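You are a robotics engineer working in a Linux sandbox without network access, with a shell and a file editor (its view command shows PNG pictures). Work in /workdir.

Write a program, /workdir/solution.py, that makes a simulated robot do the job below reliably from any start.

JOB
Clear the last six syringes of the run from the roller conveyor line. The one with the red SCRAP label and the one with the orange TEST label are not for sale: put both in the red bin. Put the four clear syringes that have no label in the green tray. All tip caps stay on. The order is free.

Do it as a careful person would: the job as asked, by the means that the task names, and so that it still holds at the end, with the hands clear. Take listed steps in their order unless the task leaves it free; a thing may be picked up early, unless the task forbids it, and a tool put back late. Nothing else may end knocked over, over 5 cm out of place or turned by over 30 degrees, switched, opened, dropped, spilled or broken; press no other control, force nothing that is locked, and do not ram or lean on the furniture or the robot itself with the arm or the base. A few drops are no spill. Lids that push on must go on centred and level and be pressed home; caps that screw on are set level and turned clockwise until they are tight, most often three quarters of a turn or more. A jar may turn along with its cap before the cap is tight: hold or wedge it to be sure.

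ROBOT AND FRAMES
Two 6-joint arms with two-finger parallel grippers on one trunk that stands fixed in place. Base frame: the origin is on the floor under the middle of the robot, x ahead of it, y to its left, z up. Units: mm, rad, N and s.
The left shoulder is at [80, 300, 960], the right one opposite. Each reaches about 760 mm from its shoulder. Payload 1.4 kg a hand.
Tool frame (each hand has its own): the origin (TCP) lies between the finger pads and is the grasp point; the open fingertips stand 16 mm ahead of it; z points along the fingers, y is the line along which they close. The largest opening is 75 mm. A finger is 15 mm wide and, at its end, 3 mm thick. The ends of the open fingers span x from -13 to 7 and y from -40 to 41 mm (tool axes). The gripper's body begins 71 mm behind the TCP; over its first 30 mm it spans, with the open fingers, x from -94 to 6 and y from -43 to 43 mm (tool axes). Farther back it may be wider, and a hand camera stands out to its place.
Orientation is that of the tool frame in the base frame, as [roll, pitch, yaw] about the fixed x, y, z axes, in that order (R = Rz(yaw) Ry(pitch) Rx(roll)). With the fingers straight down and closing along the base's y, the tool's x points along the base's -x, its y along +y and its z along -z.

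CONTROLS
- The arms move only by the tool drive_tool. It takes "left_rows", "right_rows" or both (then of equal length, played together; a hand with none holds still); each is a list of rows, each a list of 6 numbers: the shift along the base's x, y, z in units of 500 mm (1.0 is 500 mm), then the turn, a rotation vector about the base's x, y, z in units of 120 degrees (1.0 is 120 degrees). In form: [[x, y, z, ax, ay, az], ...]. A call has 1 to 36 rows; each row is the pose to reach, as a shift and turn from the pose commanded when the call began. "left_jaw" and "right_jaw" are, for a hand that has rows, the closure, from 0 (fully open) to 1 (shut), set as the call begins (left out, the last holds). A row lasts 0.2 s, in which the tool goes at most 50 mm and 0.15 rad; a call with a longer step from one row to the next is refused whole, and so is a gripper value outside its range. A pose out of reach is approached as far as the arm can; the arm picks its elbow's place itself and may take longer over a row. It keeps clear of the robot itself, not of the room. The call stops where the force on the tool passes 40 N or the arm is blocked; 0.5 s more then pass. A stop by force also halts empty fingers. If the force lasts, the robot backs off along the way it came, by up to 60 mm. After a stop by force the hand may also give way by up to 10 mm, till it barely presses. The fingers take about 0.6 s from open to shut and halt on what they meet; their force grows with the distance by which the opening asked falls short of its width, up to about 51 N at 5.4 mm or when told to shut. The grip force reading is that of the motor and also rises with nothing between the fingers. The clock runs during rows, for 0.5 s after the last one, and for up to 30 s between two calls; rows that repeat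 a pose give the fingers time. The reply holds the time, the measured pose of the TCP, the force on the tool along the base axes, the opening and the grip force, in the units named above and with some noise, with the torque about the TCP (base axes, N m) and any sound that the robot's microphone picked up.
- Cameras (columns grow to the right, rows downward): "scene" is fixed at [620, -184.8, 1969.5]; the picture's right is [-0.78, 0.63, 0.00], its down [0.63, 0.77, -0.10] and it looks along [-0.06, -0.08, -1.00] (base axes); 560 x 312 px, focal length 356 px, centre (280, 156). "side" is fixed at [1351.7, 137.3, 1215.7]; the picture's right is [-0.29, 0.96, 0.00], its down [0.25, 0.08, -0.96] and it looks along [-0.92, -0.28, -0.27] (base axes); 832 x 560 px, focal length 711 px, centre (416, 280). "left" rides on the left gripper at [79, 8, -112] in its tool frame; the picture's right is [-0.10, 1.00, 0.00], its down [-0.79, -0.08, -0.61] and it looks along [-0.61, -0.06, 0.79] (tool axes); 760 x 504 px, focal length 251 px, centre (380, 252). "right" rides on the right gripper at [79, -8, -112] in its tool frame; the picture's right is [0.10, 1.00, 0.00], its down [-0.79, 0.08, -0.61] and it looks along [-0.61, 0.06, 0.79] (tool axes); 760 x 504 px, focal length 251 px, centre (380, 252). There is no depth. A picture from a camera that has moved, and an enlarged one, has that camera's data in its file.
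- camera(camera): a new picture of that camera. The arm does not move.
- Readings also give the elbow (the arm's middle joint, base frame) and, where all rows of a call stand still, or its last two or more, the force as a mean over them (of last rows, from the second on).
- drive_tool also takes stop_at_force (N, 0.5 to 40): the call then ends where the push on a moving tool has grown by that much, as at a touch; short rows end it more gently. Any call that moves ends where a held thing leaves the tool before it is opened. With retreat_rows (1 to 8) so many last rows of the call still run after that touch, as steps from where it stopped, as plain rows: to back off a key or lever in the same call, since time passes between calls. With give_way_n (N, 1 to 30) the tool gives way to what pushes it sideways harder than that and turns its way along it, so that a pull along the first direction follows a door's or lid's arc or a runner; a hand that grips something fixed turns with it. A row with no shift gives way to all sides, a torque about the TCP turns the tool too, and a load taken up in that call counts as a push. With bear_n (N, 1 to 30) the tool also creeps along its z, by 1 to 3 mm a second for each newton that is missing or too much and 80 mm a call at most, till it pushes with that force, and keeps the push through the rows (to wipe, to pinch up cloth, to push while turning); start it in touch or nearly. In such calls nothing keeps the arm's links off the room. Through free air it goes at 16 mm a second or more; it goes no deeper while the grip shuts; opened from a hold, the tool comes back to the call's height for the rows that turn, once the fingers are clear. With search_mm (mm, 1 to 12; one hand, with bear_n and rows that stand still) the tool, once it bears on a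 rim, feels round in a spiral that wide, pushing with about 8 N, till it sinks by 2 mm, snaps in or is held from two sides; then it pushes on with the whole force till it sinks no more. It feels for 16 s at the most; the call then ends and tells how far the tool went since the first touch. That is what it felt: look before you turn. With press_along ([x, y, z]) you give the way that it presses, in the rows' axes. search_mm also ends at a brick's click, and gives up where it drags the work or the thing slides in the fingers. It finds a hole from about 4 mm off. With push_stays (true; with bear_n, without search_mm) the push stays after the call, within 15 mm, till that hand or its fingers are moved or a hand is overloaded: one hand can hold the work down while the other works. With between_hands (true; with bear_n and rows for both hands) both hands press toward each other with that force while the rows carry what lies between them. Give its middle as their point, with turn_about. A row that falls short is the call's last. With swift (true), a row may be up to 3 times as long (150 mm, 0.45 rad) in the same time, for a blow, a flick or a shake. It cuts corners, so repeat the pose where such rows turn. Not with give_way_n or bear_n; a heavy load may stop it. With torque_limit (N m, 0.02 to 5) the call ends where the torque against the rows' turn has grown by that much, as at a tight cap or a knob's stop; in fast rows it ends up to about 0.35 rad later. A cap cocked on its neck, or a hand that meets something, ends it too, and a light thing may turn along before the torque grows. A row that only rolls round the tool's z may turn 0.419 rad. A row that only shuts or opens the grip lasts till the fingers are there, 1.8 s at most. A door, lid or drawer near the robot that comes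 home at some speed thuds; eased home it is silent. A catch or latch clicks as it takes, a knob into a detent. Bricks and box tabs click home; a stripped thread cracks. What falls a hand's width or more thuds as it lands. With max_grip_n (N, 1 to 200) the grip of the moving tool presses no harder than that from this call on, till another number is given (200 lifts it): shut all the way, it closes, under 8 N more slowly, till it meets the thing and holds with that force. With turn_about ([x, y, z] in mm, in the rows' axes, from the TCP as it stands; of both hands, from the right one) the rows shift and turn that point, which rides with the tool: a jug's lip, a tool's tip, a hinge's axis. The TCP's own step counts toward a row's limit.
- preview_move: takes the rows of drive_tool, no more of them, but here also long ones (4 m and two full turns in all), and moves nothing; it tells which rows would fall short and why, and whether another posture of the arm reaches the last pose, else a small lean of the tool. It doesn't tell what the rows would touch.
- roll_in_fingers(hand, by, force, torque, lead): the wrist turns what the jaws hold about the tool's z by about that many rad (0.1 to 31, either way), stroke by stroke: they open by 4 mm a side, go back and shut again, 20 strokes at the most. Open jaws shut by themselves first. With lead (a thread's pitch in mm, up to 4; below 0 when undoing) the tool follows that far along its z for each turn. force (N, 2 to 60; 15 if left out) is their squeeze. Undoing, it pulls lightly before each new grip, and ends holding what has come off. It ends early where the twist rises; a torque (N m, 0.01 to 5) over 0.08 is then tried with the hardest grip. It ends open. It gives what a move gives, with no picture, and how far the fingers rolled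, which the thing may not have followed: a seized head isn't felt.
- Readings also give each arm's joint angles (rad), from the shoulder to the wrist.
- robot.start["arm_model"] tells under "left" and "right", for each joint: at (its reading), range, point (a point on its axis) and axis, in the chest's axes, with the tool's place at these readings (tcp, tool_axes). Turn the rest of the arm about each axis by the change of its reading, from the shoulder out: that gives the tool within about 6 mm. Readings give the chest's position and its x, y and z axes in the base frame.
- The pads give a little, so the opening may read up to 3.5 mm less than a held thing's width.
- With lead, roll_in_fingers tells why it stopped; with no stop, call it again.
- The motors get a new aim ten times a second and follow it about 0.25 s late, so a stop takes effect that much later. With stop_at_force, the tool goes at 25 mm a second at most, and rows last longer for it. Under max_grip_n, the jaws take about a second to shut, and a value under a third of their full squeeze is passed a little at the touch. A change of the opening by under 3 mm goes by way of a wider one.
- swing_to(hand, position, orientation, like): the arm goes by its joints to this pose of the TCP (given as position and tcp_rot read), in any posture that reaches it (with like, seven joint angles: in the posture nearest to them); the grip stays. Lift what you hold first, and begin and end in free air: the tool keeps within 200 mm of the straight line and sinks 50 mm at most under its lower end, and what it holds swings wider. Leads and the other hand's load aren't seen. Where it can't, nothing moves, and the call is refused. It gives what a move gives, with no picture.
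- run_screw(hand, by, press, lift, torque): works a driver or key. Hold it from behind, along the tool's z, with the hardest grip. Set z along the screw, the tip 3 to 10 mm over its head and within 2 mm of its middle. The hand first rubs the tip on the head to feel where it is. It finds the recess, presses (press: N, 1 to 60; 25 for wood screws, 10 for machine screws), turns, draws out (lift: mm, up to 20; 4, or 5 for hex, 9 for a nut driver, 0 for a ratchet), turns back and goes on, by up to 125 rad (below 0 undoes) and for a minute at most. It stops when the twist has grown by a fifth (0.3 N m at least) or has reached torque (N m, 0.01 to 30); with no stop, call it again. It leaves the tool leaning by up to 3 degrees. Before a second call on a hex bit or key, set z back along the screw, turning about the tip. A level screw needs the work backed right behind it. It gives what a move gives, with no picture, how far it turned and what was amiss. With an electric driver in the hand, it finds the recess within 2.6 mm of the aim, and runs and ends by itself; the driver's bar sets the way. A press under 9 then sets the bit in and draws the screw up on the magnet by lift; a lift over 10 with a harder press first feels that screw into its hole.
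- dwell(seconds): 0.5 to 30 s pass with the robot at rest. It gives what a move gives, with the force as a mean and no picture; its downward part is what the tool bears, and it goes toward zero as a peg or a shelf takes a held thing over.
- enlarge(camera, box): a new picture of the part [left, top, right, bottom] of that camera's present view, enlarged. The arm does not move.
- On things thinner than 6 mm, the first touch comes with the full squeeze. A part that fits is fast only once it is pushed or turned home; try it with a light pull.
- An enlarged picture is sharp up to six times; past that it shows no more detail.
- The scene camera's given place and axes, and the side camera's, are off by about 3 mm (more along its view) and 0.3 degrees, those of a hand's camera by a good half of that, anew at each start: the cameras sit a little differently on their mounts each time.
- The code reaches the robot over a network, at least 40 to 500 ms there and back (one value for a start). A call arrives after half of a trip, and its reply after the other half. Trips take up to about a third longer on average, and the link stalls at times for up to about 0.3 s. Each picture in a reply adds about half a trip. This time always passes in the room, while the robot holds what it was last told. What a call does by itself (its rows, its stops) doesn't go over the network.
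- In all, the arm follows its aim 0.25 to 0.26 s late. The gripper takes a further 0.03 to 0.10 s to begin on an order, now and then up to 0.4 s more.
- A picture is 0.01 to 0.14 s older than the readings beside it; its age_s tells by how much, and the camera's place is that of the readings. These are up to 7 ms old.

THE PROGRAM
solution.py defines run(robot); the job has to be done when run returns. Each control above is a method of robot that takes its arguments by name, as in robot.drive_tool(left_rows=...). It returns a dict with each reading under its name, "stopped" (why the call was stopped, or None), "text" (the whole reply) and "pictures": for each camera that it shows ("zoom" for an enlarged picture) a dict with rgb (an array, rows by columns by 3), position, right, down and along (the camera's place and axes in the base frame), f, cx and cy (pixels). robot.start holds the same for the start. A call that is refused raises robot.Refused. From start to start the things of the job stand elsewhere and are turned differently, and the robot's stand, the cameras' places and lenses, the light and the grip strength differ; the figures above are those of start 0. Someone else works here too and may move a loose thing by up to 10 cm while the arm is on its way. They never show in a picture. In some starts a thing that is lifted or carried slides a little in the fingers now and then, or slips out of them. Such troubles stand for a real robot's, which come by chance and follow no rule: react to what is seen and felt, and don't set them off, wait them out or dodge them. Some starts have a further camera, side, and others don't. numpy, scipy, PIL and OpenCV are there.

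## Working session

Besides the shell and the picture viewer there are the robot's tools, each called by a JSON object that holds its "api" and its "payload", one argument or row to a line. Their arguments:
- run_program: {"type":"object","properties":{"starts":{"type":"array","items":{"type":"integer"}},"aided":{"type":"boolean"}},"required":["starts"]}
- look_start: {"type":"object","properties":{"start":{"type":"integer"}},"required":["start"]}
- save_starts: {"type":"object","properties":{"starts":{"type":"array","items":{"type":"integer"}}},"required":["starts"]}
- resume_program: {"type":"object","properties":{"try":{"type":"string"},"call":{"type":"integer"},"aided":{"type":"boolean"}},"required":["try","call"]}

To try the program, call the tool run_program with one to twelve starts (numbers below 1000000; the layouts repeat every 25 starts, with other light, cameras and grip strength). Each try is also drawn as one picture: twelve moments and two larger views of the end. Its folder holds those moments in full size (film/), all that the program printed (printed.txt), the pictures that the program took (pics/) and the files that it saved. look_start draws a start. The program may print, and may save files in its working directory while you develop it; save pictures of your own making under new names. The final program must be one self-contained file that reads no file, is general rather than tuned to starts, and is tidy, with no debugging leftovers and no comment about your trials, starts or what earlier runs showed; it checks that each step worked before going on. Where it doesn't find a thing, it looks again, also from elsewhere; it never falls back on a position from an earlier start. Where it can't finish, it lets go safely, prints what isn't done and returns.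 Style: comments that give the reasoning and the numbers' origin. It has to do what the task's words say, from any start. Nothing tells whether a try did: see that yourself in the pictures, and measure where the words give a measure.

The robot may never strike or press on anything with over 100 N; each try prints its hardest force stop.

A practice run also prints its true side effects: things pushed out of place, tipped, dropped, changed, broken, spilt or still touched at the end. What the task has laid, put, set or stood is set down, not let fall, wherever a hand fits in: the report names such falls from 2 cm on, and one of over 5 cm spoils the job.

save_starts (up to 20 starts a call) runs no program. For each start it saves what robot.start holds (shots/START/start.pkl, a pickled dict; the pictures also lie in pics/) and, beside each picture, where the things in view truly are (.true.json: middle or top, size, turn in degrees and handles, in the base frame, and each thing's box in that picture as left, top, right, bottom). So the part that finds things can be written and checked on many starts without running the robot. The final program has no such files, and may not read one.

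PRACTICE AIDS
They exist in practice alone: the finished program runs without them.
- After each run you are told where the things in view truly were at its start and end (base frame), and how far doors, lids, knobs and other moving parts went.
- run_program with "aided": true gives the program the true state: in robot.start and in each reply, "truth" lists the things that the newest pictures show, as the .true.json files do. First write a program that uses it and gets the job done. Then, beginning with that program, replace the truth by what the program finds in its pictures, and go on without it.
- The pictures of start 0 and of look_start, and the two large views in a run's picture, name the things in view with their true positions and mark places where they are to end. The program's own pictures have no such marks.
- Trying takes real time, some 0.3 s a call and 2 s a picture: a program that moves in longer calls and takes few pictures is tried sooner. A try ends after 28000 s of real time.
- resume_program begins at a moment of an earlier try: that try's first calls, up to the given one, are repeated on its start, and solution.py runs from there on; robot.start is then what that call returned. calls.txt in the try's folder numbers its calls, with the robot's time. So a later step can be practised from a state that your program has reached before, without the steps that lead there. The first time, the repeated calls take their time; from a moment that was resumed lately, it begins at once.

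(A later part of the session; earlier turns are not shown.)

View /workdir/view/scene0.png

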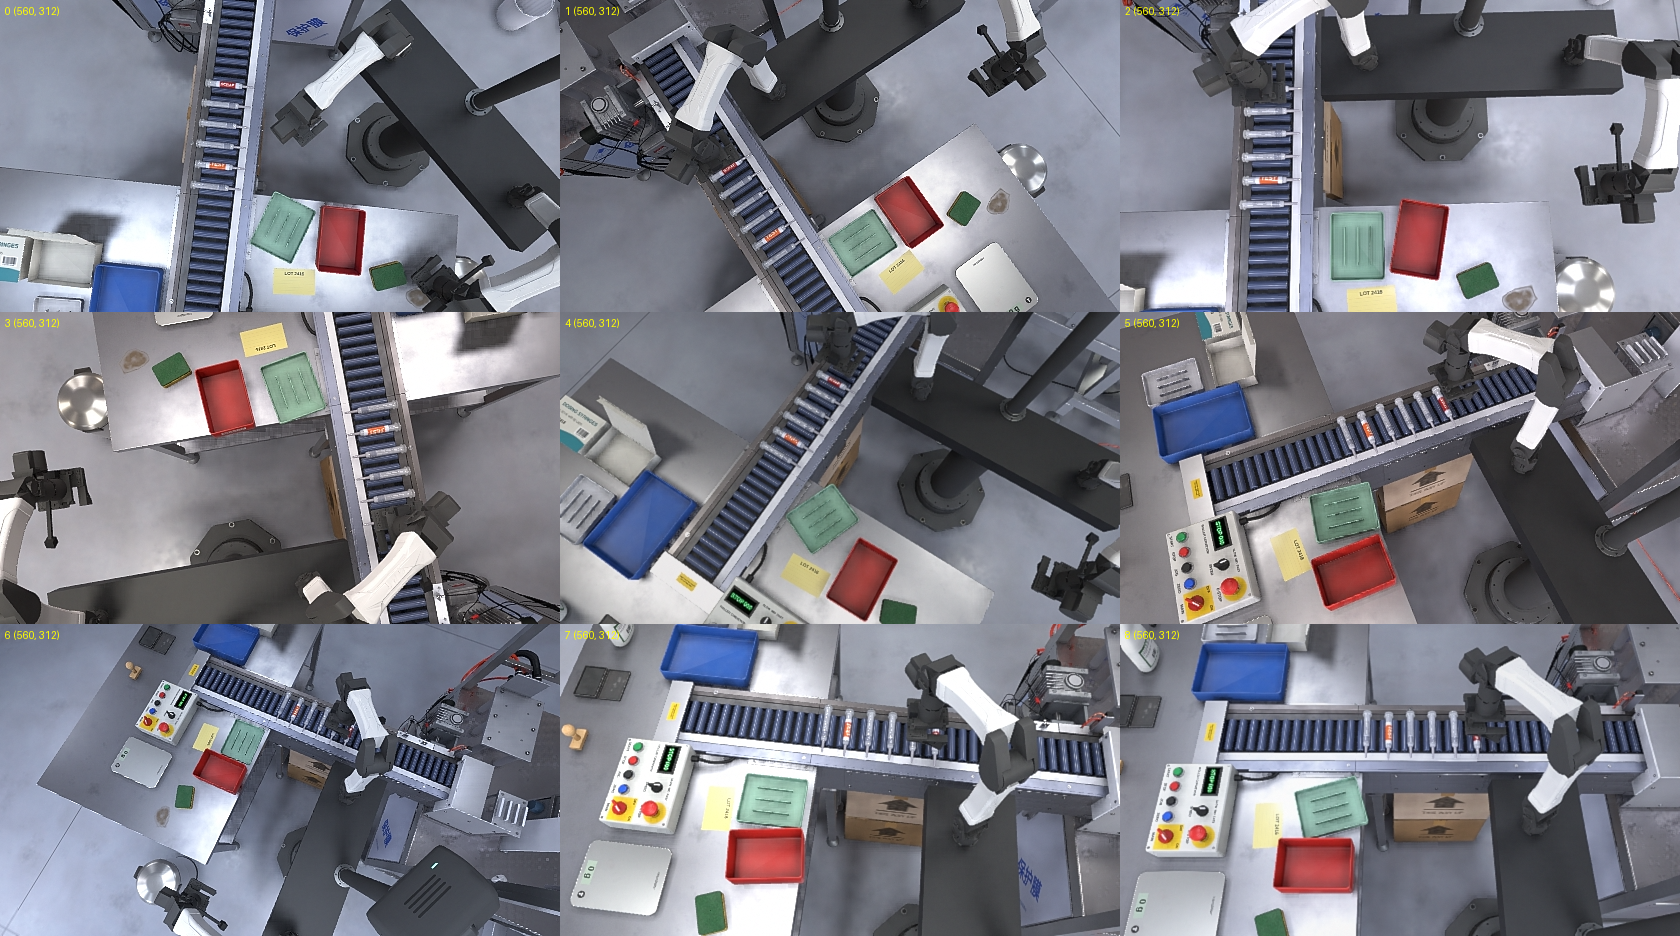

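View /workdir/view/scene1.png

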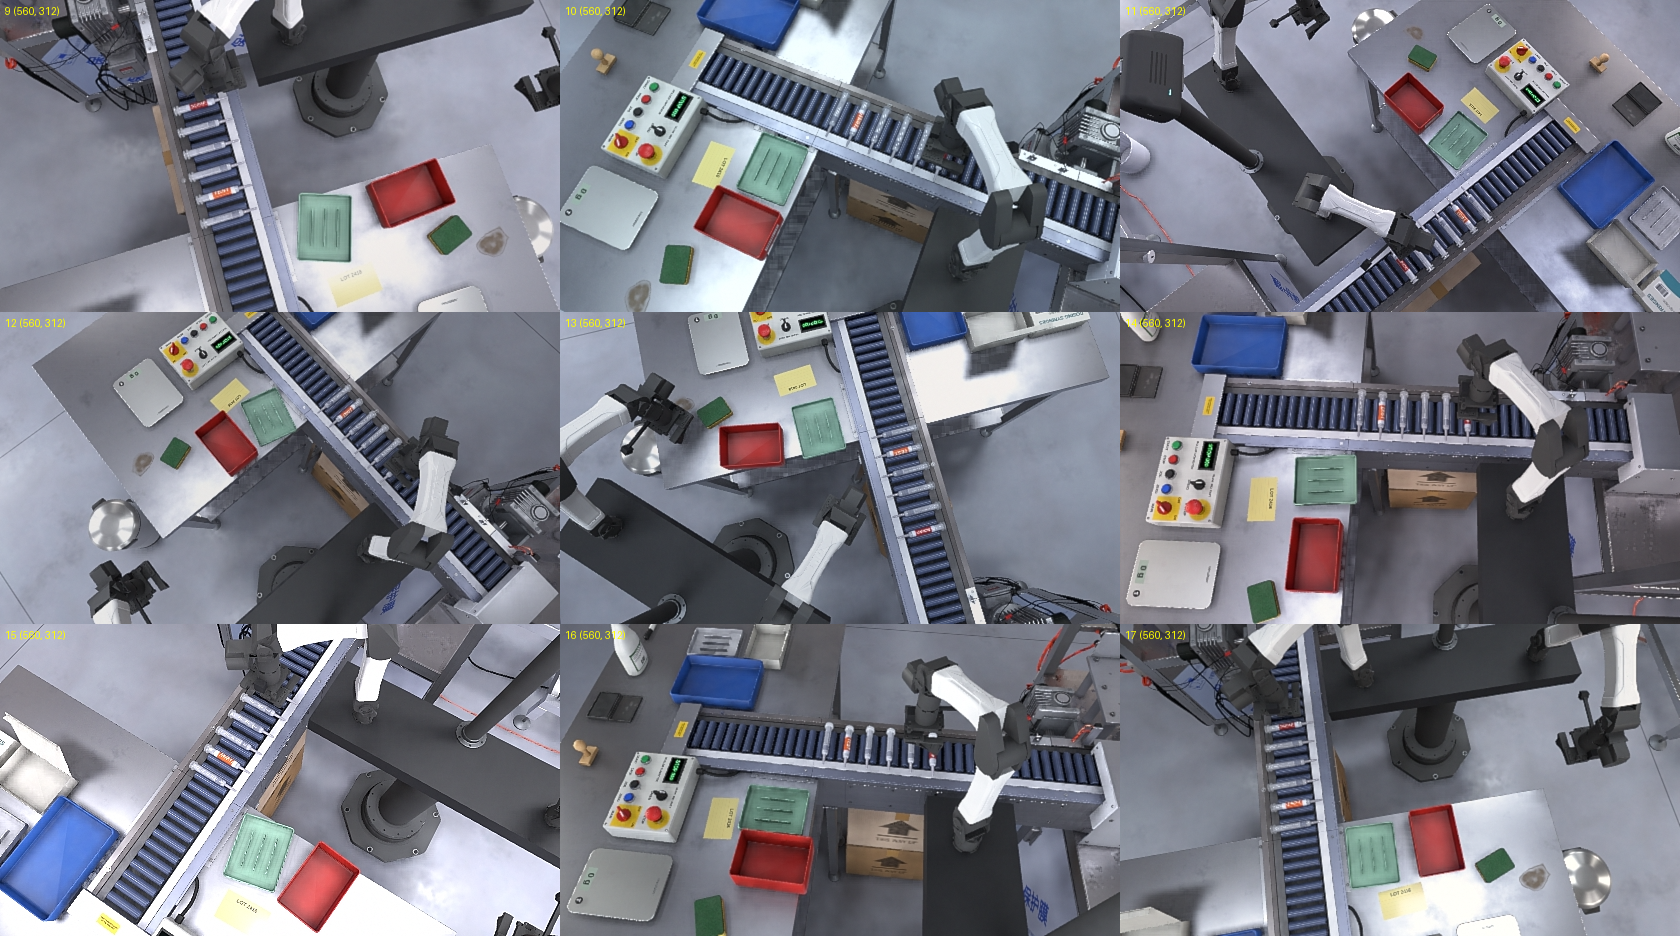

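View /workdir/view/scene2.png

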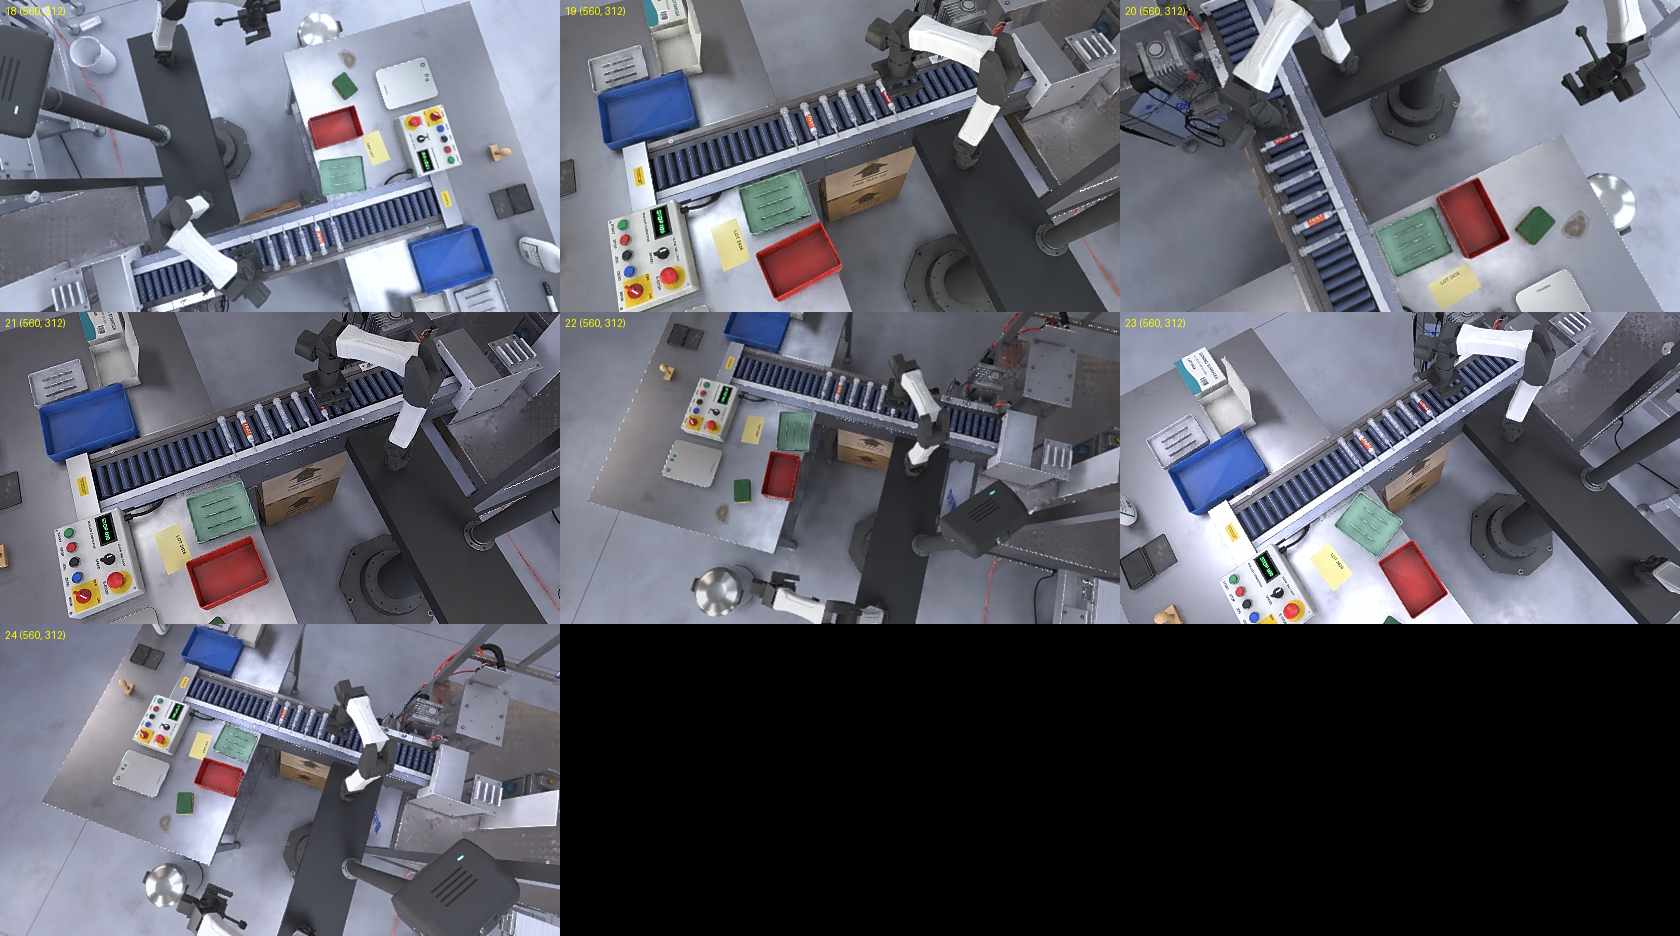

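```bash
cd /workdir; cat > truth.py <<'E'
import json,pickle,numpy as np
def things(s):
    out=[]
    for c in ['scene','side','right','left']:
        try: d=json.load(open(f'/workdir/shots/{s}/pics/000_{c}.true.json'))
        except FileNotFoundError: continue
        for t in d['things']:
            if not any(o['name']==t['name'] and o['centre']==t['centre'] for o in out): out.append(t)
    return out
def start(s): return pickle.load(open(f'/workdir/shots/{s}/start.pkl','rb'))
E
python3 -c "
from truth import *
for s in range(25):
    T=things(s); st=start(s)
    print('---',s, st['right_position'], st['chest position'], st['pictures']['scene']['position'], st['pictures']['scene']['f'], st['pictures']['right']['f'],st['pictures']['right']['rgb'].shape)
    print('  ', [(t['name'][:4],[int(x) for x in t['centre']],int(t['yaw'])) for t in sorted(T,key=lambda t:t['centre'][1]) if t['name'].endswith('syringe')])
    print('  ', [(t['name'],[int(x) for x in t['centre']],t.get('yaw'),t.get('size')) for t in T if not t['name'].endswith('syringe') and t['name'] not in ('tip cap','syringe plunger')])
"
```

```text
--- 0 [397.8, -302.3, 884.3] [-0.1, 0.0, 960.2] [ 620.  -184.8 1969.5] 356.4 251.2 (504, 760, 3)
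   [('scra', [542, -537, 890], -135), ('syri', [589, -495, 890], 45), ('syri', [634, -450, 890], 45), ('syri', [680, -405, 890], 45), ('test', [722, -357, 890], -135), ('syri', [770, -316, 890], 45)]
   [('syringe tray', [683, -89, 872], 115.0, [142.0, 176.0, 20.0]), ('reject bin', [573, 42, 897], 135.0, [125.0, 185.0, 75.0]), ('sponge', [530, 219, 876], None, None), ('roller chain', [641, -434, 879], None, None)]
--- 1 [159.8, -541.1, 986.3] [-0.0, -0.1, 959.9] [ 503.3 -342.2 1971.4] 342.2 251.2 (504, 760, 3)
   [('syri', [521, -568, 890], 0), ('syri', [394, -567, 890], 0), ('syri', [267, -567, 890], 0), ('syri', [331, -566, 890], 0), ('test', [458, -563, 890], 180), ('scra', [204, -563, 890], 180)]
   [('syringe tray', [636, -345, 870], 179.0, [142.0, 176.0, 20.0]), ('reject bin', [635, -175, 897], 90.0, [125.0, 185.0, 75.0]), ('roller chain', [346, -560, 879], None, None)]
--- 2 [159.5, -541.1, 983.9] [-0.0, -0.1, 960.0] [ 543.1 -218.3 1973.2] 407.0 251.2 (504, 760, 3)
   [('syri', [471, -568, 890], 0), ('syri', [344, -567, 890], 0), ('syri', [217, -567, 890], 0), ('syri', [281, -566, 890], 0), ('test', [408, -563, 890], 180), ('scra', [154, -563, 890], 180)]
   [('syringe tray', [585, -330, 870], 90.0, [142.0, 176.0, 20.0]), ('reject bin', [570, -168, 897], 79.0, [125.0, 185.0, 75.0]), ('roller chain', [296, -560, 879], None, None)]
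--- 3 [158.9, -540.8, 984.7] [-0.1, 0.0, 960.2] [ 332.8 -267.4 1993.4] 394.7 251.2 (504, 760, 3)
   [('syri', [521, -568, 890], 0), ('syri', [394, -567, 890], 0), ('syri', [267, -567, 890], 0), ('syri', [331, -566, 890], 0), ('test', [458, -563, 890], 180), ('scra', [204, -563, 890], 180)]
   [('syringe tray', [622, -354, 872], -80.0, [142.0, 176.0, 20.0]), ('reject bin', [614, -161, 897], -86.0, [125.0, 185.0, 75.0]), ('roller chain', [346, -560, 879], None, None)]
--- 4 [159.6, -541.1, 984.1] [-0.0, 0.1, 960.0] [ 777.9 -185.  1938.3] 355.3 251.2 (504, 760, 3)
   [('syri', [521, -568, 890], 0), ('syri', [394, -567, 890], 0), ('syri', [267, -567, 890], 0), ('syri', [331, -566, 890], 0), ('test', [458, -563, 890], 180), ('scra', [204, -563, 890], 180)]
   [('syringe tray', [616, -343, 872], 68.0, [142.0, 176.0, 20.0]), ('reject bin', [704, -154, 897], 92.0, [125.0, 185.0, 75.0]), ('roller chain', [346, -560, 879], None, None)]
--- 5 [159.6, -541.0, 984.3] [-0.1, 0.0, 960.0] [ 605.9   63.  1944.6] 400.9 251.2 (504, 760, 3)
   [('syri', [521, -568, 890], 0), ('syri', [394, -567, 890], 0), ('syri', [267, -567, 890], 0), ('syri', [331, -566, 890], 0), ('test', [458, -563, 890], 180), ('scra', [204, -563, 890], 180)]
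   [('syringe tray', [608, -349, 870], -97.0, [142.0, 176.0, 20.0]), ('reject bin', [635, -175, 897], 90.0, [125.0, 185.0, 75.0]), ('roller chain', [346, -560, 879], None, None)]
--- 6 [159.7, -540.2, 985.4] [-0.0, 0.1, 960.0] [ 240.6   -5.4 1979.2] 268.5 251.2 (504, 760, 3)
   [('syri', [471, -568, 890], 0), ('syri', [344, -567, 890], 0), ('syri', [217, -567, 890], 0), ('syri', [281, -566, 890], 0), ('test', [408, -563, 890], 180), ('scra', [154, -563, 890], 180)]
   [('syringe tray', [568, -341, 870], 2.0, [142.0, 176.0, 20.0]), ('reject bin', [585, -175, 897], 90.0, [125.0, 185.0, 75.0]), ('roller chain', [296, -560, 879], None, None)]
--- 7 [157.2, -537.8, 980.7] [-0.0, -0.1, 960.1] [ 356.4   59.  1971.9] 428.6 251.2 (504, 760, 3)
   [('syri', [471, -568, 890], 0), ('syri', [344, -567, 890], 0), ('syri', [217, -567, 890], 0), ('syri', [281, -566, 890], 0), ('test', [408, -563, 890], 180), ('scra', [154, -563, 890], 180)]
   [('syringe tray', [585, -330, 870], 90.0, [142.0, 176.0, 20.0]), ('reject bin', [567, -170, 897], 98.0, [125.0, 185.0, 75.0]), ('roller chain', [296, -560, 879], None, None)]
--- 8 [159.3, -540.5, 984.5] [-0.2, 0.1, 960.2] [ 428.5   65.8 1967.3] 428.6 251.2 (504, 760, 3)
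   [('syri', [521, -568, 890], 0), ('syri', [394, -567, 890], 0), ('syri', [267, -567, 890], 0), ('syri', [331, -566, 890], 0), ('test', [458, -563, 890], 180), ('scra', [204, -563, 890], 180)]
   [('syringe tray', [613, -341, 870], 106.0, [142.0, 176.0, 20.0]), ('reject bin', [635, -175, 897], 90.0, [125.0, 185.0, 75.0]), ('roller chain', [346, -560, 879], None, None)]
--- 9 [159.7, -540.9, 984.1] [-0.1, -0.1, 960.1] [ 606.8 -498.8 1941.7] 398.8 251.2 (504, 760, 3)
   [('syri', [521, -618, 890], 0), ('syri', [394, -617, 890], 0), ('syri', [267, -617, 890], 0), ('syri', [331, -616, 890], 0), ('test', [458, -613, 890], 180), ('scra', [204, -613, 890], 180)]
   [('syringe tray', [619, -377, 870], -109.0, [142.0, 176.0, 20.0]), ('reject bin', [599, -142, 897], -176.0, [125.0, 185.0, 75.0]), ('roller chain', [346, -610, 879], None, None)]
--- 10 [160.4, -540.2, 984.7] [0.0, 0.0, 960.1] [ 306.5  -78.6 1992.8] 428.6 251.2 (504, 760, 3)
   [('syri', [521, -568, 890], 0), ('syri', [394, -567, 890], 0), ('syri', [267, -567, 890], 0), ('syri', [331, -566, 890], 0), ('test', [458, -563, 890], 180), ('scra', [204, -563, 890], 180)]
   [('syringe tray', [621, -348, 872], -178.0, [142.0, 176.0, 20.0]), ('reject bin', [626, -175, 897], -91.0, [125.0, 185.0, 75.0]), ('roller chain', [346, -560, 879], None, None)]
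--- 11 [157.3, -538.0, 980.0] [-0.1, 0.1, 959.9] [ 139.4 -621.8 2282.5] 415.5 251.2 (504, 760, 3)
   [('syri', [471, -618, 890], 0), ('syri', [344, -617, 890], 0), ('syri', [217, -617, 890], 0), ('syri', [281, -616, 890], 0), ('test', [408, -613, 890], 180), ('scra', [154, -613, 890], 180)]
   [('syringe tray', [576, -397, 870], -81.0, [142.0, 176.0, 20.0]), ('reject bin', [533, -199, 897], 5.0, [125.0, 185.0, 75.0]), ('roller chain', [296, -610, 879], None, None)]
--- 12 [160.6, -540.5, 984.2] [0.1, 0.0, 960.1] [ 287.5 -124.2 1991.5] 335.3 251.2 (504, 760, 3)
   [('syri', [521, -568, 890], 0), ('syri', [394, -567, 890], 0), ('syri', [267, -567, 890], 0), ('syri', [331, -566, 890], 0), ('test', [458, -563, 890], 180), ('scra', [204, -563, 890], 180)]
   [('syringe tray', [628, -348, 872], -105.0, [142.0, 176.0, 20.0]), ('reject bin', [635, -175, 897], 90.0, [125.0, 185.0, 75.0]), ('roller chain', [346, -560, 879], None, None)]
--- 13 [398.0, -299.3, 885.0] [0.0, 0.0, 960.0] [ 438.  -304.4 1976.1] 354.4 251.2 (504, 760, 3)
   [('scra', [542, -537, 890], -135), ('syri', [589, -495, 890], 45), ('syri', [634, -450, 890], 45), ('syri', [680, -405, 890], 45), ('test', [722, -357, 890], -135), ('syri', [770, -316, 890], 45)]
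   [('syringe tray', [659, -92, 870], 135.0, [142.0, 176.0, 20.0]), ('reject bin', [497, 47, 897], -145.0, [125.0, 185.0, 75.0]), ('sponge', [530, 219, 876], None, None), ('roller chain', [641, -434, 879], None, None)]
--- 14 [159.3, -541.1, 984.2] [-0.1, -0.1, 959.9] [ 382.3  -17.5 1988.1] 411.0 251.2 (504, 760, 3)
   [('syri', [521, -568, 890], 0), ('syri', [394, -567, 890], 0), ('syri', [267, -567, 890], 0), ('syri', [331, -566, 890], 0), ('test', [458, -563, 890], 180), ('scra', [204, -563, 890], 180)]
   [('syringe tray', [606, -355, 870], -85.0, [142.0, 176.0, 20.0]), ('reject bin', [605, -140, 897], -179.0, [125.0, 185.0, 75.0]), ('roller chain', [346, -560, 879], None, None)]
--- 15 [160.7, -540.1, 984.6] [-0.1, 0.0, 960.1] [ 672.1 -217.2 1935. ] 397.8 251.2 (504, 760, 3)
   [('syri', [471, -568, 890], 0), ('syri', [344, -567, 890], 0), ('syri', [217, -567, 890], 0), ('syri', [281, -566, 890], 0), ('test', [408, -563, 890], 180), ('scra', [154, -563, 890], 180)]
   [('syringe tray', [575, -343, 870], 103.0, [142.0, 176.0, 20.0]), ('reject bin', [572, -168, 897], -96.0, [125.0, 185.0, 75.0]), ('roller chain', [296, -560, 879], None, None)]
--- 16 [159.8, -540.4, 985.0] [0.2, -0.1, 959.8] [ 333.5  216.2 1918.4] 428.6 251.2 (504, 760, 3)
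   [('syri', [471, -568, 890], 0), ('syri', [344, -567, 890], 0), ('syri', [217, -567, 890], 0), ('syri', [281, -566, 890], 0), ('test', [408, -563, 890], 180), ('scra', [154, -563, 890], 180)]
   [('syringe tray', [585, -330, 870], 90.0, [142.0, 176.0, 20.0]), ('reject bin', [553, -171, 897], 89.0, [125.0, 185.0, 75.0]), ('roller chain', [296, -560, 879], None, None)]
--- 17 [159.7, -541.2, 984.3] [-0.0, -0.3, 959.9] [ 724.8 -295.  1925.7] 356.9 251.2 (504, 760, 3)
   [('syri', [521, -568, 890], 0), ('syri', [394, -567, 890], 0), ('syri', [267, -567, 890], 0), ('syri', [331, -566, 890], 0), ('test', [458, -563, 890], 180), ('scra', [204, -563, 890], 180)]
   [('syringe tray', [640, -359, 870], 88.0, [142.0, 176.0, 20.0]), ('reject bin', [635, -175, 897], 90.0, [125.0, 185.0, 75.0]), ('roller chain', [346, -560, 879], None, None)]
--- 18 [159.5, -541.8, 983.6] [0.1, -0.0, 960.1] [ 374.  -291.5 1988.6] 279.5 251.2 (504, 760, 3)
   [('syri', [521, -568, 890], 0), ('syri', [394, -567, 890], 0), ('syri', [267, -567, 890], 0), ('syri', [331, -566, 890], 0), ('test', [458, -563, 890], 180), ('scra', [204, -563, 890], 180)]
   [('syringe tray', [616, -362, 872], 80.0, [142.0, 176.0, 20.0]), ('reject bin', [635, -175, 897], 90.0, [125.0, 185.0, 75.0]), ('roller chain', [346, -560, 879], None, None)]
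--- 19 [159.5, -541.4, 984.6] [0.0, -0.0, 960.0] [ 584.6   45.3 1950.2] 400.5 251.2 (504, 760, 3)
   [('syri', [521, -568, 890], 0), ('syri', [394, -567, 890], 0), ('syri', [267, -567, 890], 0), ('syri', [331, -566, 890], 0), ('test', [458, -563, 890], 180), ('scra', [204, -563, 890], 180)]
   [('syringe tray', [633, -363, 870], -90.0, [142.0, 176.0, 20.0]), ('reject bin', [616, -176, 897], -83.0, [125.0, 185.0, 75.0]), ('roller chain', [346, -560, 879], None, None)]
--- 20 [159.2, -541.1, 984.4] [-0.0, -0.0, 959.9] [ 587.4 -373.7 1951.8] 379.7 251.2 (504, 760, 3)
   [('syri', [521, -568, 890], 0), ('syri', [394, -567, 890], 0), ('syri', [267, -567, 890], 0), ('syri', [331, -566, 890], 0), ('test', [458, -563, 890], 180), ('scra', [204, -563, 890], 180)]
   [('syringe tray', [625, -343, 870], 179.0, [142.0, 176.0, 20.0]), ('reject bin', [635, -175, 897], 90.0, [125.0, 185.0, 75.0]), ('roller chain', [346, -560, 879], None, None)]
--- 21 [160.2, -539.9, 984.4] [0.1, 0.2, 959.9] [ 598.5   49.1 1951.8] 389.6 251.2 (504, 760, 3)
   [('syri', [521, -568, 890], 0), ('syri', [394, -567, 890], 0), ('syri', [267, -567, 890], 0), ('syri', [331, -566, 890], 0), ('test', [458, -563, 890], 180), ('scra', [204, -563, 890], 180)]
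   [('syringe tray', [620, -344, 870], 88.0, [142.0, 176.0, 20.0]), ('reject bin', [656, -164, 897], 91.0, [125.0, 185.0, 75.0]), ('roller chain', [346, -560, 879], None, None)]
--- 22 [159.3, -541.2, 984.3] [-0.1, -0.0, 960.1] [ 273.3  131.4 2316.9] 350.4 251.2 (504, 760, 3)
   [('syri', [521, -568, 890], 0), ('syri', [394, -567, 890], 0), ('syri', [267, -567, 890], 0), ('syri', [331, -566, 890], 0), ('test', [458, -563, 890], 180), ('scra', [204, -563, 890], 180)]
   [('syringe tray', [600, -331, 870], -168.0, [142.0, 176.0, 20.0]), ('reject bin', [586, -118, 897], -175.0, [125.0, 185.0, 75.0]), ('roller chain', [346, -560, 879], None, None)]
--- 23 [159.6, -540.8, 984.3] [0.1, -0.0, 960.0] [ 710.3  -80.1 1954.6] 337.7 251.2 (504, 760, 3)
   [('syri', [571, -568, 890], 0), ('syri', [444, -567, 890], 0), ('syri', [317, -567, 890], 0), ('syri', [381, -566, 890], 0), ('test', [508, -563, 890], 180), ('scra', [254, -563, 890], 180)]
   [('syringe tray', [660, -332, 872], 18.0, [142.0, 176.0, 20.0]), ('reject bin', [651, -113, 897], -3.0, [125.0, 185.0, 75.0]), ('roller chain', [396, -560, 879], None, None)]
--- 24 [159.8, -540.7, 984.5] [0.0, -0.0, 959.9] [ 285.1  -12.3 1981.3] 251.2 251.2 (504, 760, 3)
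   [('syri', [521, -568, 890], 0), ('syri', [394, -567, 890], 0), ('syri', [267, -567, 890], 0), ('syri', [331, -566, 890], 0), ('test', [458, -563, 890], 180), ('scra', [204, -563, 890], 180)]
   [('syringe tray', [626, -359, 870], -93.0, [142.0, 176.0, 20.0]), ('reject bin', [621, -175, 897], -88.0, [125.0, 185.0, 75.0]), ('roller chain', [346, -560, 879], None, None)]
```

```bash
cd /workdir; python3 -c "
from PIL import Image, ImageDraw
M=Image.new('RGB',(832*2,560*2))
for i,s in enumerate([1,2,9,14]):
    im=Image.open(f'shots/{s}/pics/000_side.png').convert('RGB')
    ImageDraw.Draw(im).text((5,5),str(s)+' '+str(im.size),fill=(255,255,0))
    M.paste(im,(832*(i%2),560*(i//2)))
M.save('view/side.png')
M=Image.new('RGB',(760*2,504*2))
for i,s in enumerate([1,2,9,14]):
    im=Image.open(f'shots/{s}/pics/000_right.png').convert('RGB')
    ImageDraw.Draw(im).text((5,5),str(s)+' '+str(im.size),fill=(255,255,0))
    M.paste(im,(760*(i%2),504*(i//2)))
M.save('view/right.png')
from truth import *
for s in range(25):
    st=start(s); print(s,st['right_tcp_rot'],st['right_joint angles'],st['left_position'],st['left_tcp_rot'],st['pictures']['side']['position'],st['pictures']['side']['f'])
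"
```

```text
0 [-3.135, 0.003, 3.141] [-0.003, 0.468, 0.0, 1.628, 1.044, 1.578, -0.005] [397.2, 301.3, 885.7] [3.135, 0.0, 3.136] [1351.7  137.3 1215.7] 711.2
1 [-3.134, -0.005, 3.134] [-1.03, 0.03, 0.0, 1.772, 1.337, 1.58, -1.023] [397.3, 298.0, 889.1] [-3.135, 0.002, 3.135] [1298.2 -268.4 1294.4] 669.7
2 [-3.135, -0.007, 3.137] [-1.028, 0.03, 0.0, 1.78, 1.328, 1.58, -1.023] [399.2, 302.3, 885.5] [3.137, 0.008, 3.14] [1243.4  -82.4 1335.4] 769.3
3 [-3.134, -0.01, 3.138] [-1.028, 0.03, 0.0, 1.778, 1.333, 1.583, -1.025] [396.4, 302.9, 886.2] [3.135, 0.0, -3.142] [1002.8 -878.2 1178.6] 746.4
4 [-3.135, -0.007, 3.138] [-1.028, 0.03, 0.0, 1.78, 1.33, 1.581, -1.025] [396.6, 299.9, 885.5] [3.137, -0.002, 3.133] [1340.6 -270.8 1308.7] 702.8
5 [-3.135, -0.007, 3.138] [-1.028, 0.03, 0.0, 1.778, 1.33, 1.581, -1.025] [398.3, 302.7, 885.6] [3.137, 0.009, -3.141] [1630.2 -452.7 1307.8] 769.3
6 [-3.14, -0.005, -3.141] [-1.028, 0.03, 0.0, 1.775, 1.339, 1.576, -1.028] [397.1, 300.3, 886.6] [3.135, 0.0, 3.135] [1435.3 -833.3 1281. ] 769.3
7 [3.135, -0.018, 3.14] [-1.028, 0.03, 0.0, 1.796, 1.33, 1.581, -1.026] [396.7, 302.7, 885.0] [3.135, 0.0, -3.142] [ 835.4  582.6 1377.5] 636.3
8 [-3.136, -0.011, 3.14] [-1.028, 0.03, 0.0, 1.778, 1.333, 1.581, -1.026] [393.6, 299.8, 887.6] [3.136, -0.016, 3.133] [ 890.1 -961.9 1182.3] 750.3
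9 [-3.135, -0.007, 3.14] [-1.028, 0.03, 0.0, 1.78, 1.328, 1.58, -1.026] [397.8, 299.1, 885.7] [-3.135, 0.005, 3.138] [ 953.6 -969.6 1199.7] 758.3
10 [-3.14, -0.003, -3.142] [-1.026, 0.03, 0.0, 1.777, 1.333, 1.576, -1.026] [397.5, 300.1, 885.3] [3.133, 0.002, 3.133] [  440.1 -1106.6  1196. ] 741.6
11 [3.136, -0.017, 3.138] [-1.028, 0.03, 0.0, 1.798, 1.326, 1.583, -1.025] [397.4, 301.3, 885.1] [3.135, 0.002, 3.136] [1303.9 -190.1 1238.6] 624.4
12 [-3.138, -0.002, 3.14] [-1.028, 0.03, 0.0, 1.78, 1.33, 1.574, -1.025] [397.9, 300.4, 885.5] [3.137, 0.004, 3.135] [1316.1 -130.1 1255.5] 652.0
13 [3.134, 0.006, -3.138] [0.0, 0.466, 0.0, 1.628, 1.042, 1.564, -0.005] [395.4, 297.4, 888.8] [-3.134, -0.005, 3.131] [1023.1  496.7 1411.9] 729.4
14 [-3.135, -0.01, 3.138] [-1.028, 0.031, 0.0, 1.78, 1.33, 1.583, -1.025] [399.3, 297.7, 886.3] [-3.136, 0.01, 3.133] [  713.8 -1048.7  1184.8] 741.3
15 [-3.14, -0.001, 3.139] [-1.028, 0.03, 0.0, 1.777, 1.333, 1.574, -1.026] [398.4, 297.9, 886.4] [-3.135, 0.007, 3.133] [1153.9 -583.2 1312.9] 743.6
16 [-3.136, -0.007, 3.138] [-1.028, 0.03, 0.0, 1.777, 1.335, 1.58, -1.025] [397.6, 300.9, 886.4] [3.135, 0.003, 3.136] [1023.5  467.7 1253.7] 743.1
17 [-3.136, -0.007, 3.138] [-1.028, 0.031, 0.0, 1.778, 1.332, 1.58, -1.025] [397.9, 302.8, 886.0] [3.135, 0.005, 3.142] [ 953.5 -866.9 1350.5] 712.6
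18 [-3.133, -0.007, 3.136] [-1.03, 0.03, 0.0, 1.782, 1.325, 1.581, -1.025] [398.9, 300.0, 884.9] [3.135, 0.007, 3.133] [1241.8 -328.3 1428.8] 735.2
19 [-3.135, -0.007, 3.14] [-1.028, 0.03, 0.0, 1.778, 1.332, 1.581, -1.026] [397.0, 297.6, 885.8] [-3.135, 0.0, 3.133] [1292.5 -158.9 1326. ] 662.3
20 [-3.134, -0.009, 3.14] [-1.028, 0.03, 0.0, 1.78, 1.33, 1.583, -1.026] [397.7, 302.2, 885.4] [3.135, 0.003, 3.14] [ 891.7  561.2 1408.6] 661.5
21 [-3.14, -0.003, 3.142] [-1.026, 0.03, 0.0, 1.778, 1.333, 1.576, -1.028] [397.3, 299.8, 884.7] [3.136, 0.002, 3.133] [  331.6 -1057.6  1379.9] 724.2
22 [-3.135, -0.007, 3.138] [-1.03, 0.03, 0.0, 1.78, 1.33, 1.581, -1.026] [398.5, 300.5, 885.4] [-3.133, 0.005, 3.142] [1295.  -228.4 1275.9] 652.0
23 [-3.136, -0.007, 3.14] [-1.028, 0.03, 0.0, 1.78, 1.33, 1.58, -1.026] [394.4, 302.0, 886.7] [3.135, -0.012, 3.138] [1309.  -189.3 1401.9] 676.9
24 [-3.135, -0.007, 3.138] [-1.026, 0.03, 0.0, 1.778, 1.332, 1.581, -1.023] [397.2, 299.4, 885.4] [3.136, 0.0, 3.133] [1021.4 -759.4 1426.6] 667.7
```

View /workdir/view/side.png

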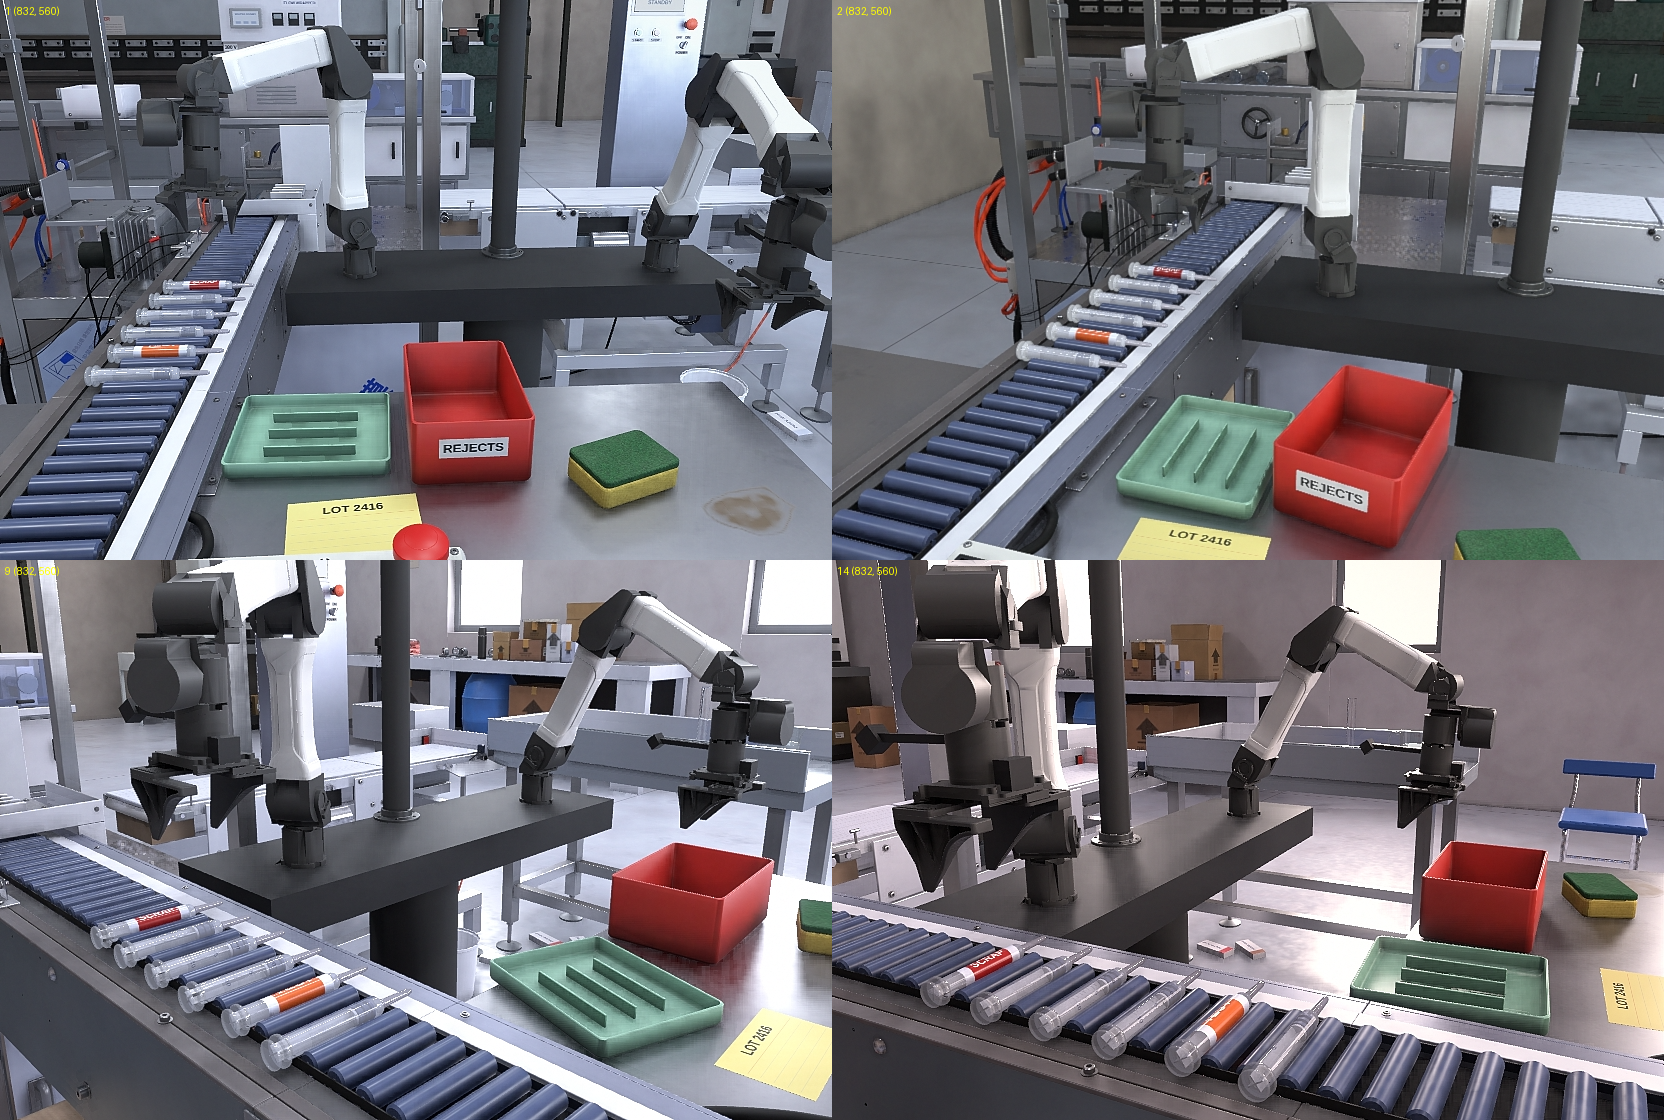

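View /workdir/view/right.png

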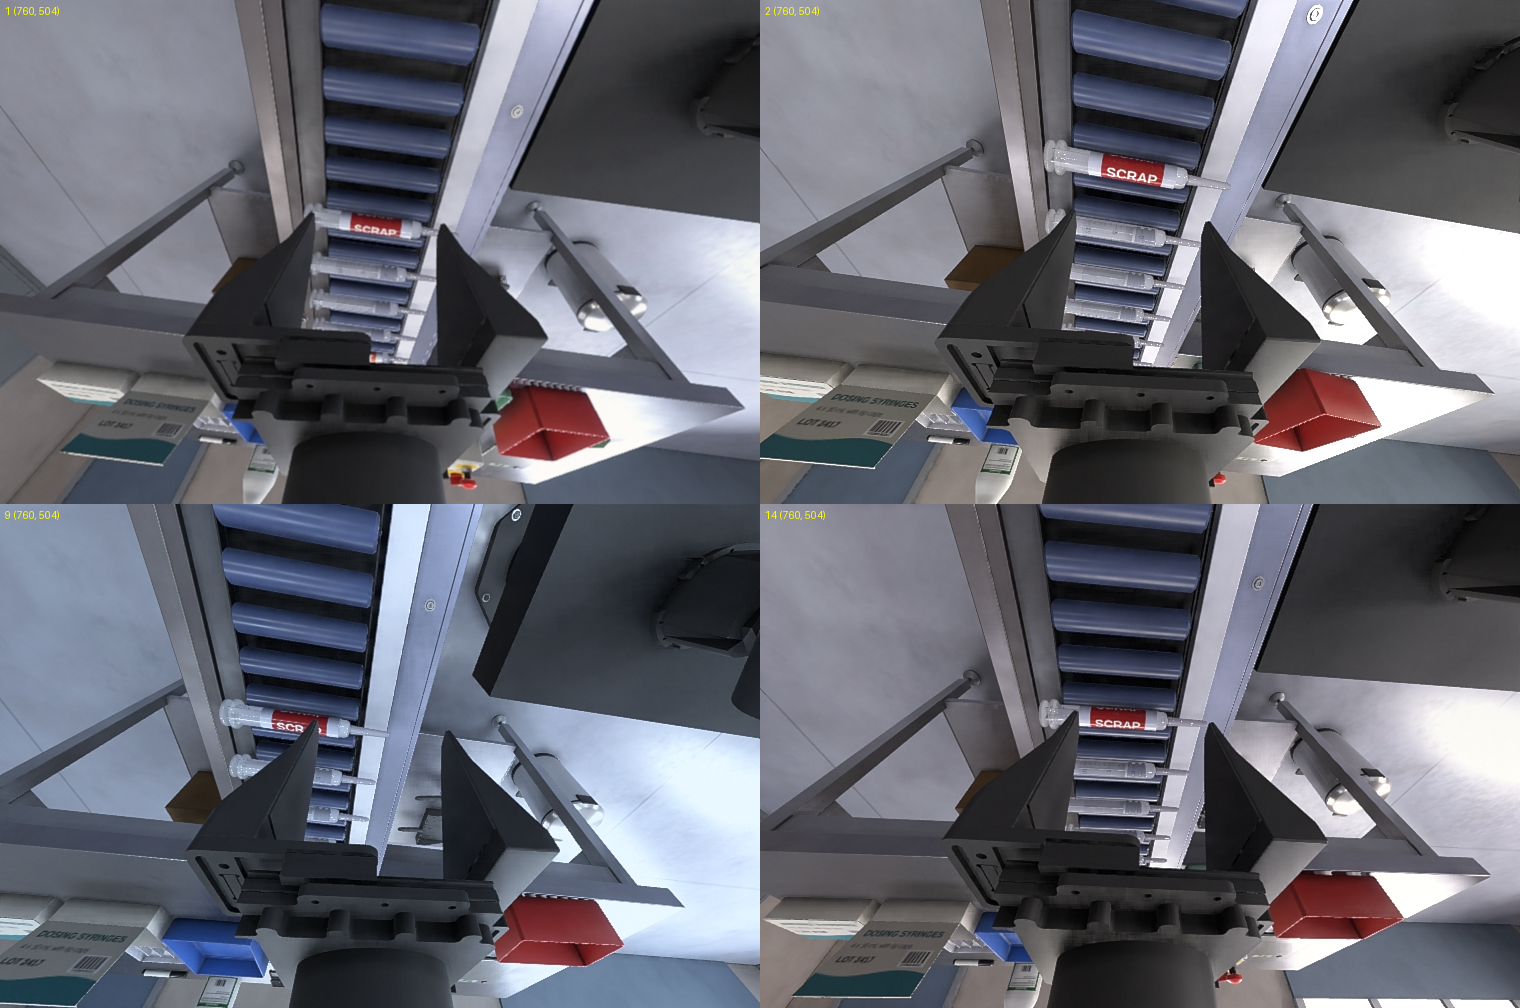

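```bash
cd /workdir; python3 -c "
import cv2,scipy,numpy,PIL;print(cv2.__version__,scipy.__version__,numpy.__version__,PIL.__version__)
import importlib
for m in ['torch','sklearn','matplotlib','numba','skimage','mujoco']:
    print(m, importlib.util.find_spec(m) is not None)
"; which gcc cc g++
cat > solution.py <<'E'
import numpy as np, pickle, time
def proj(p,X):
    d=np.asarray(X,float)-p['position']; z=d@p['along']
    return np.array([p['cx']+p['f']*(d@p['right'])/z, p['cy']+p['f']*(d@p['down'])/z])
def run(robot):
    st=robot.start
    print(st.keys())
    out={}
    T=st['truth']; print(T)
    if isinstance(T,dict): T=T.get('things',T)
    for cam,w in (('scene',50),('side',75)):
        p=st['pictures'][cam]
        for t in T:
            if t['name'] in('test syringe','syringe tray','reject bin'):
                c=proj(p,t['centre']); ww=w*(1 if 'test' in t['name'] else 1.4)
                box=[int(c[0]-ww),int(c[1]-ww*.62),int(c[0]+ww),int(c[1]+ww*.62)]
                try:
                    r=robot.enlarge(camera=cam,box=box)
                except robot.Refused as e:
                    print('refused',e); continue
                z=r['pictures']['zoom']
                print(cam,t['name'],box,{k:(v.shape if k=='rgb' else v) for k,v in z.items()}, r.keys(), r['text'])
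                out[cam,t['name']]=z
    r=robot.drive_tool(right_rows=[[0,0,0.02,0,0,0]]*3,right_jaw=0.5)
    print(r['text'], r.keys(), r['pictures'].keys())
    r=robot.camera(camera='right'); print(r['text'],r.keys()); out['right']=r['pictures']['right']
    r=robot.enlarge(camera='right',box=[280,130,500,280]); out['rightz']=r['pictures']['zoom']; print(r['pictures']['zoom']['rgb'].shape)
    r=robot.preview_move(right_rows=[[0.5,0.2,0,0,0,0],[1.0,0.4,0,0,0,0]]); print(r)
    pickle.dump(out,open('probe.pkl','wb'))
E
```

```text
4.12.0 1.16.1 2.3.5 12.3.0
torch False
sklearn False
matplotlib False
numba False
skimage False
mujoco Truewhich: no gcc in (/usr/local/sbin:/usr/local/bin:/usr/sbin:/usr/bin:/sbin:/bin)
which: no cc in (/usr/local/sbin:/usr/local/bin:/usr/sbin:/usr/bin:/sbin:/bin)
which: no g++ in (/usr/local/sbin:/usr/local/bin:/usr/sbin:/usr/bin:/sbin:/bin)
```

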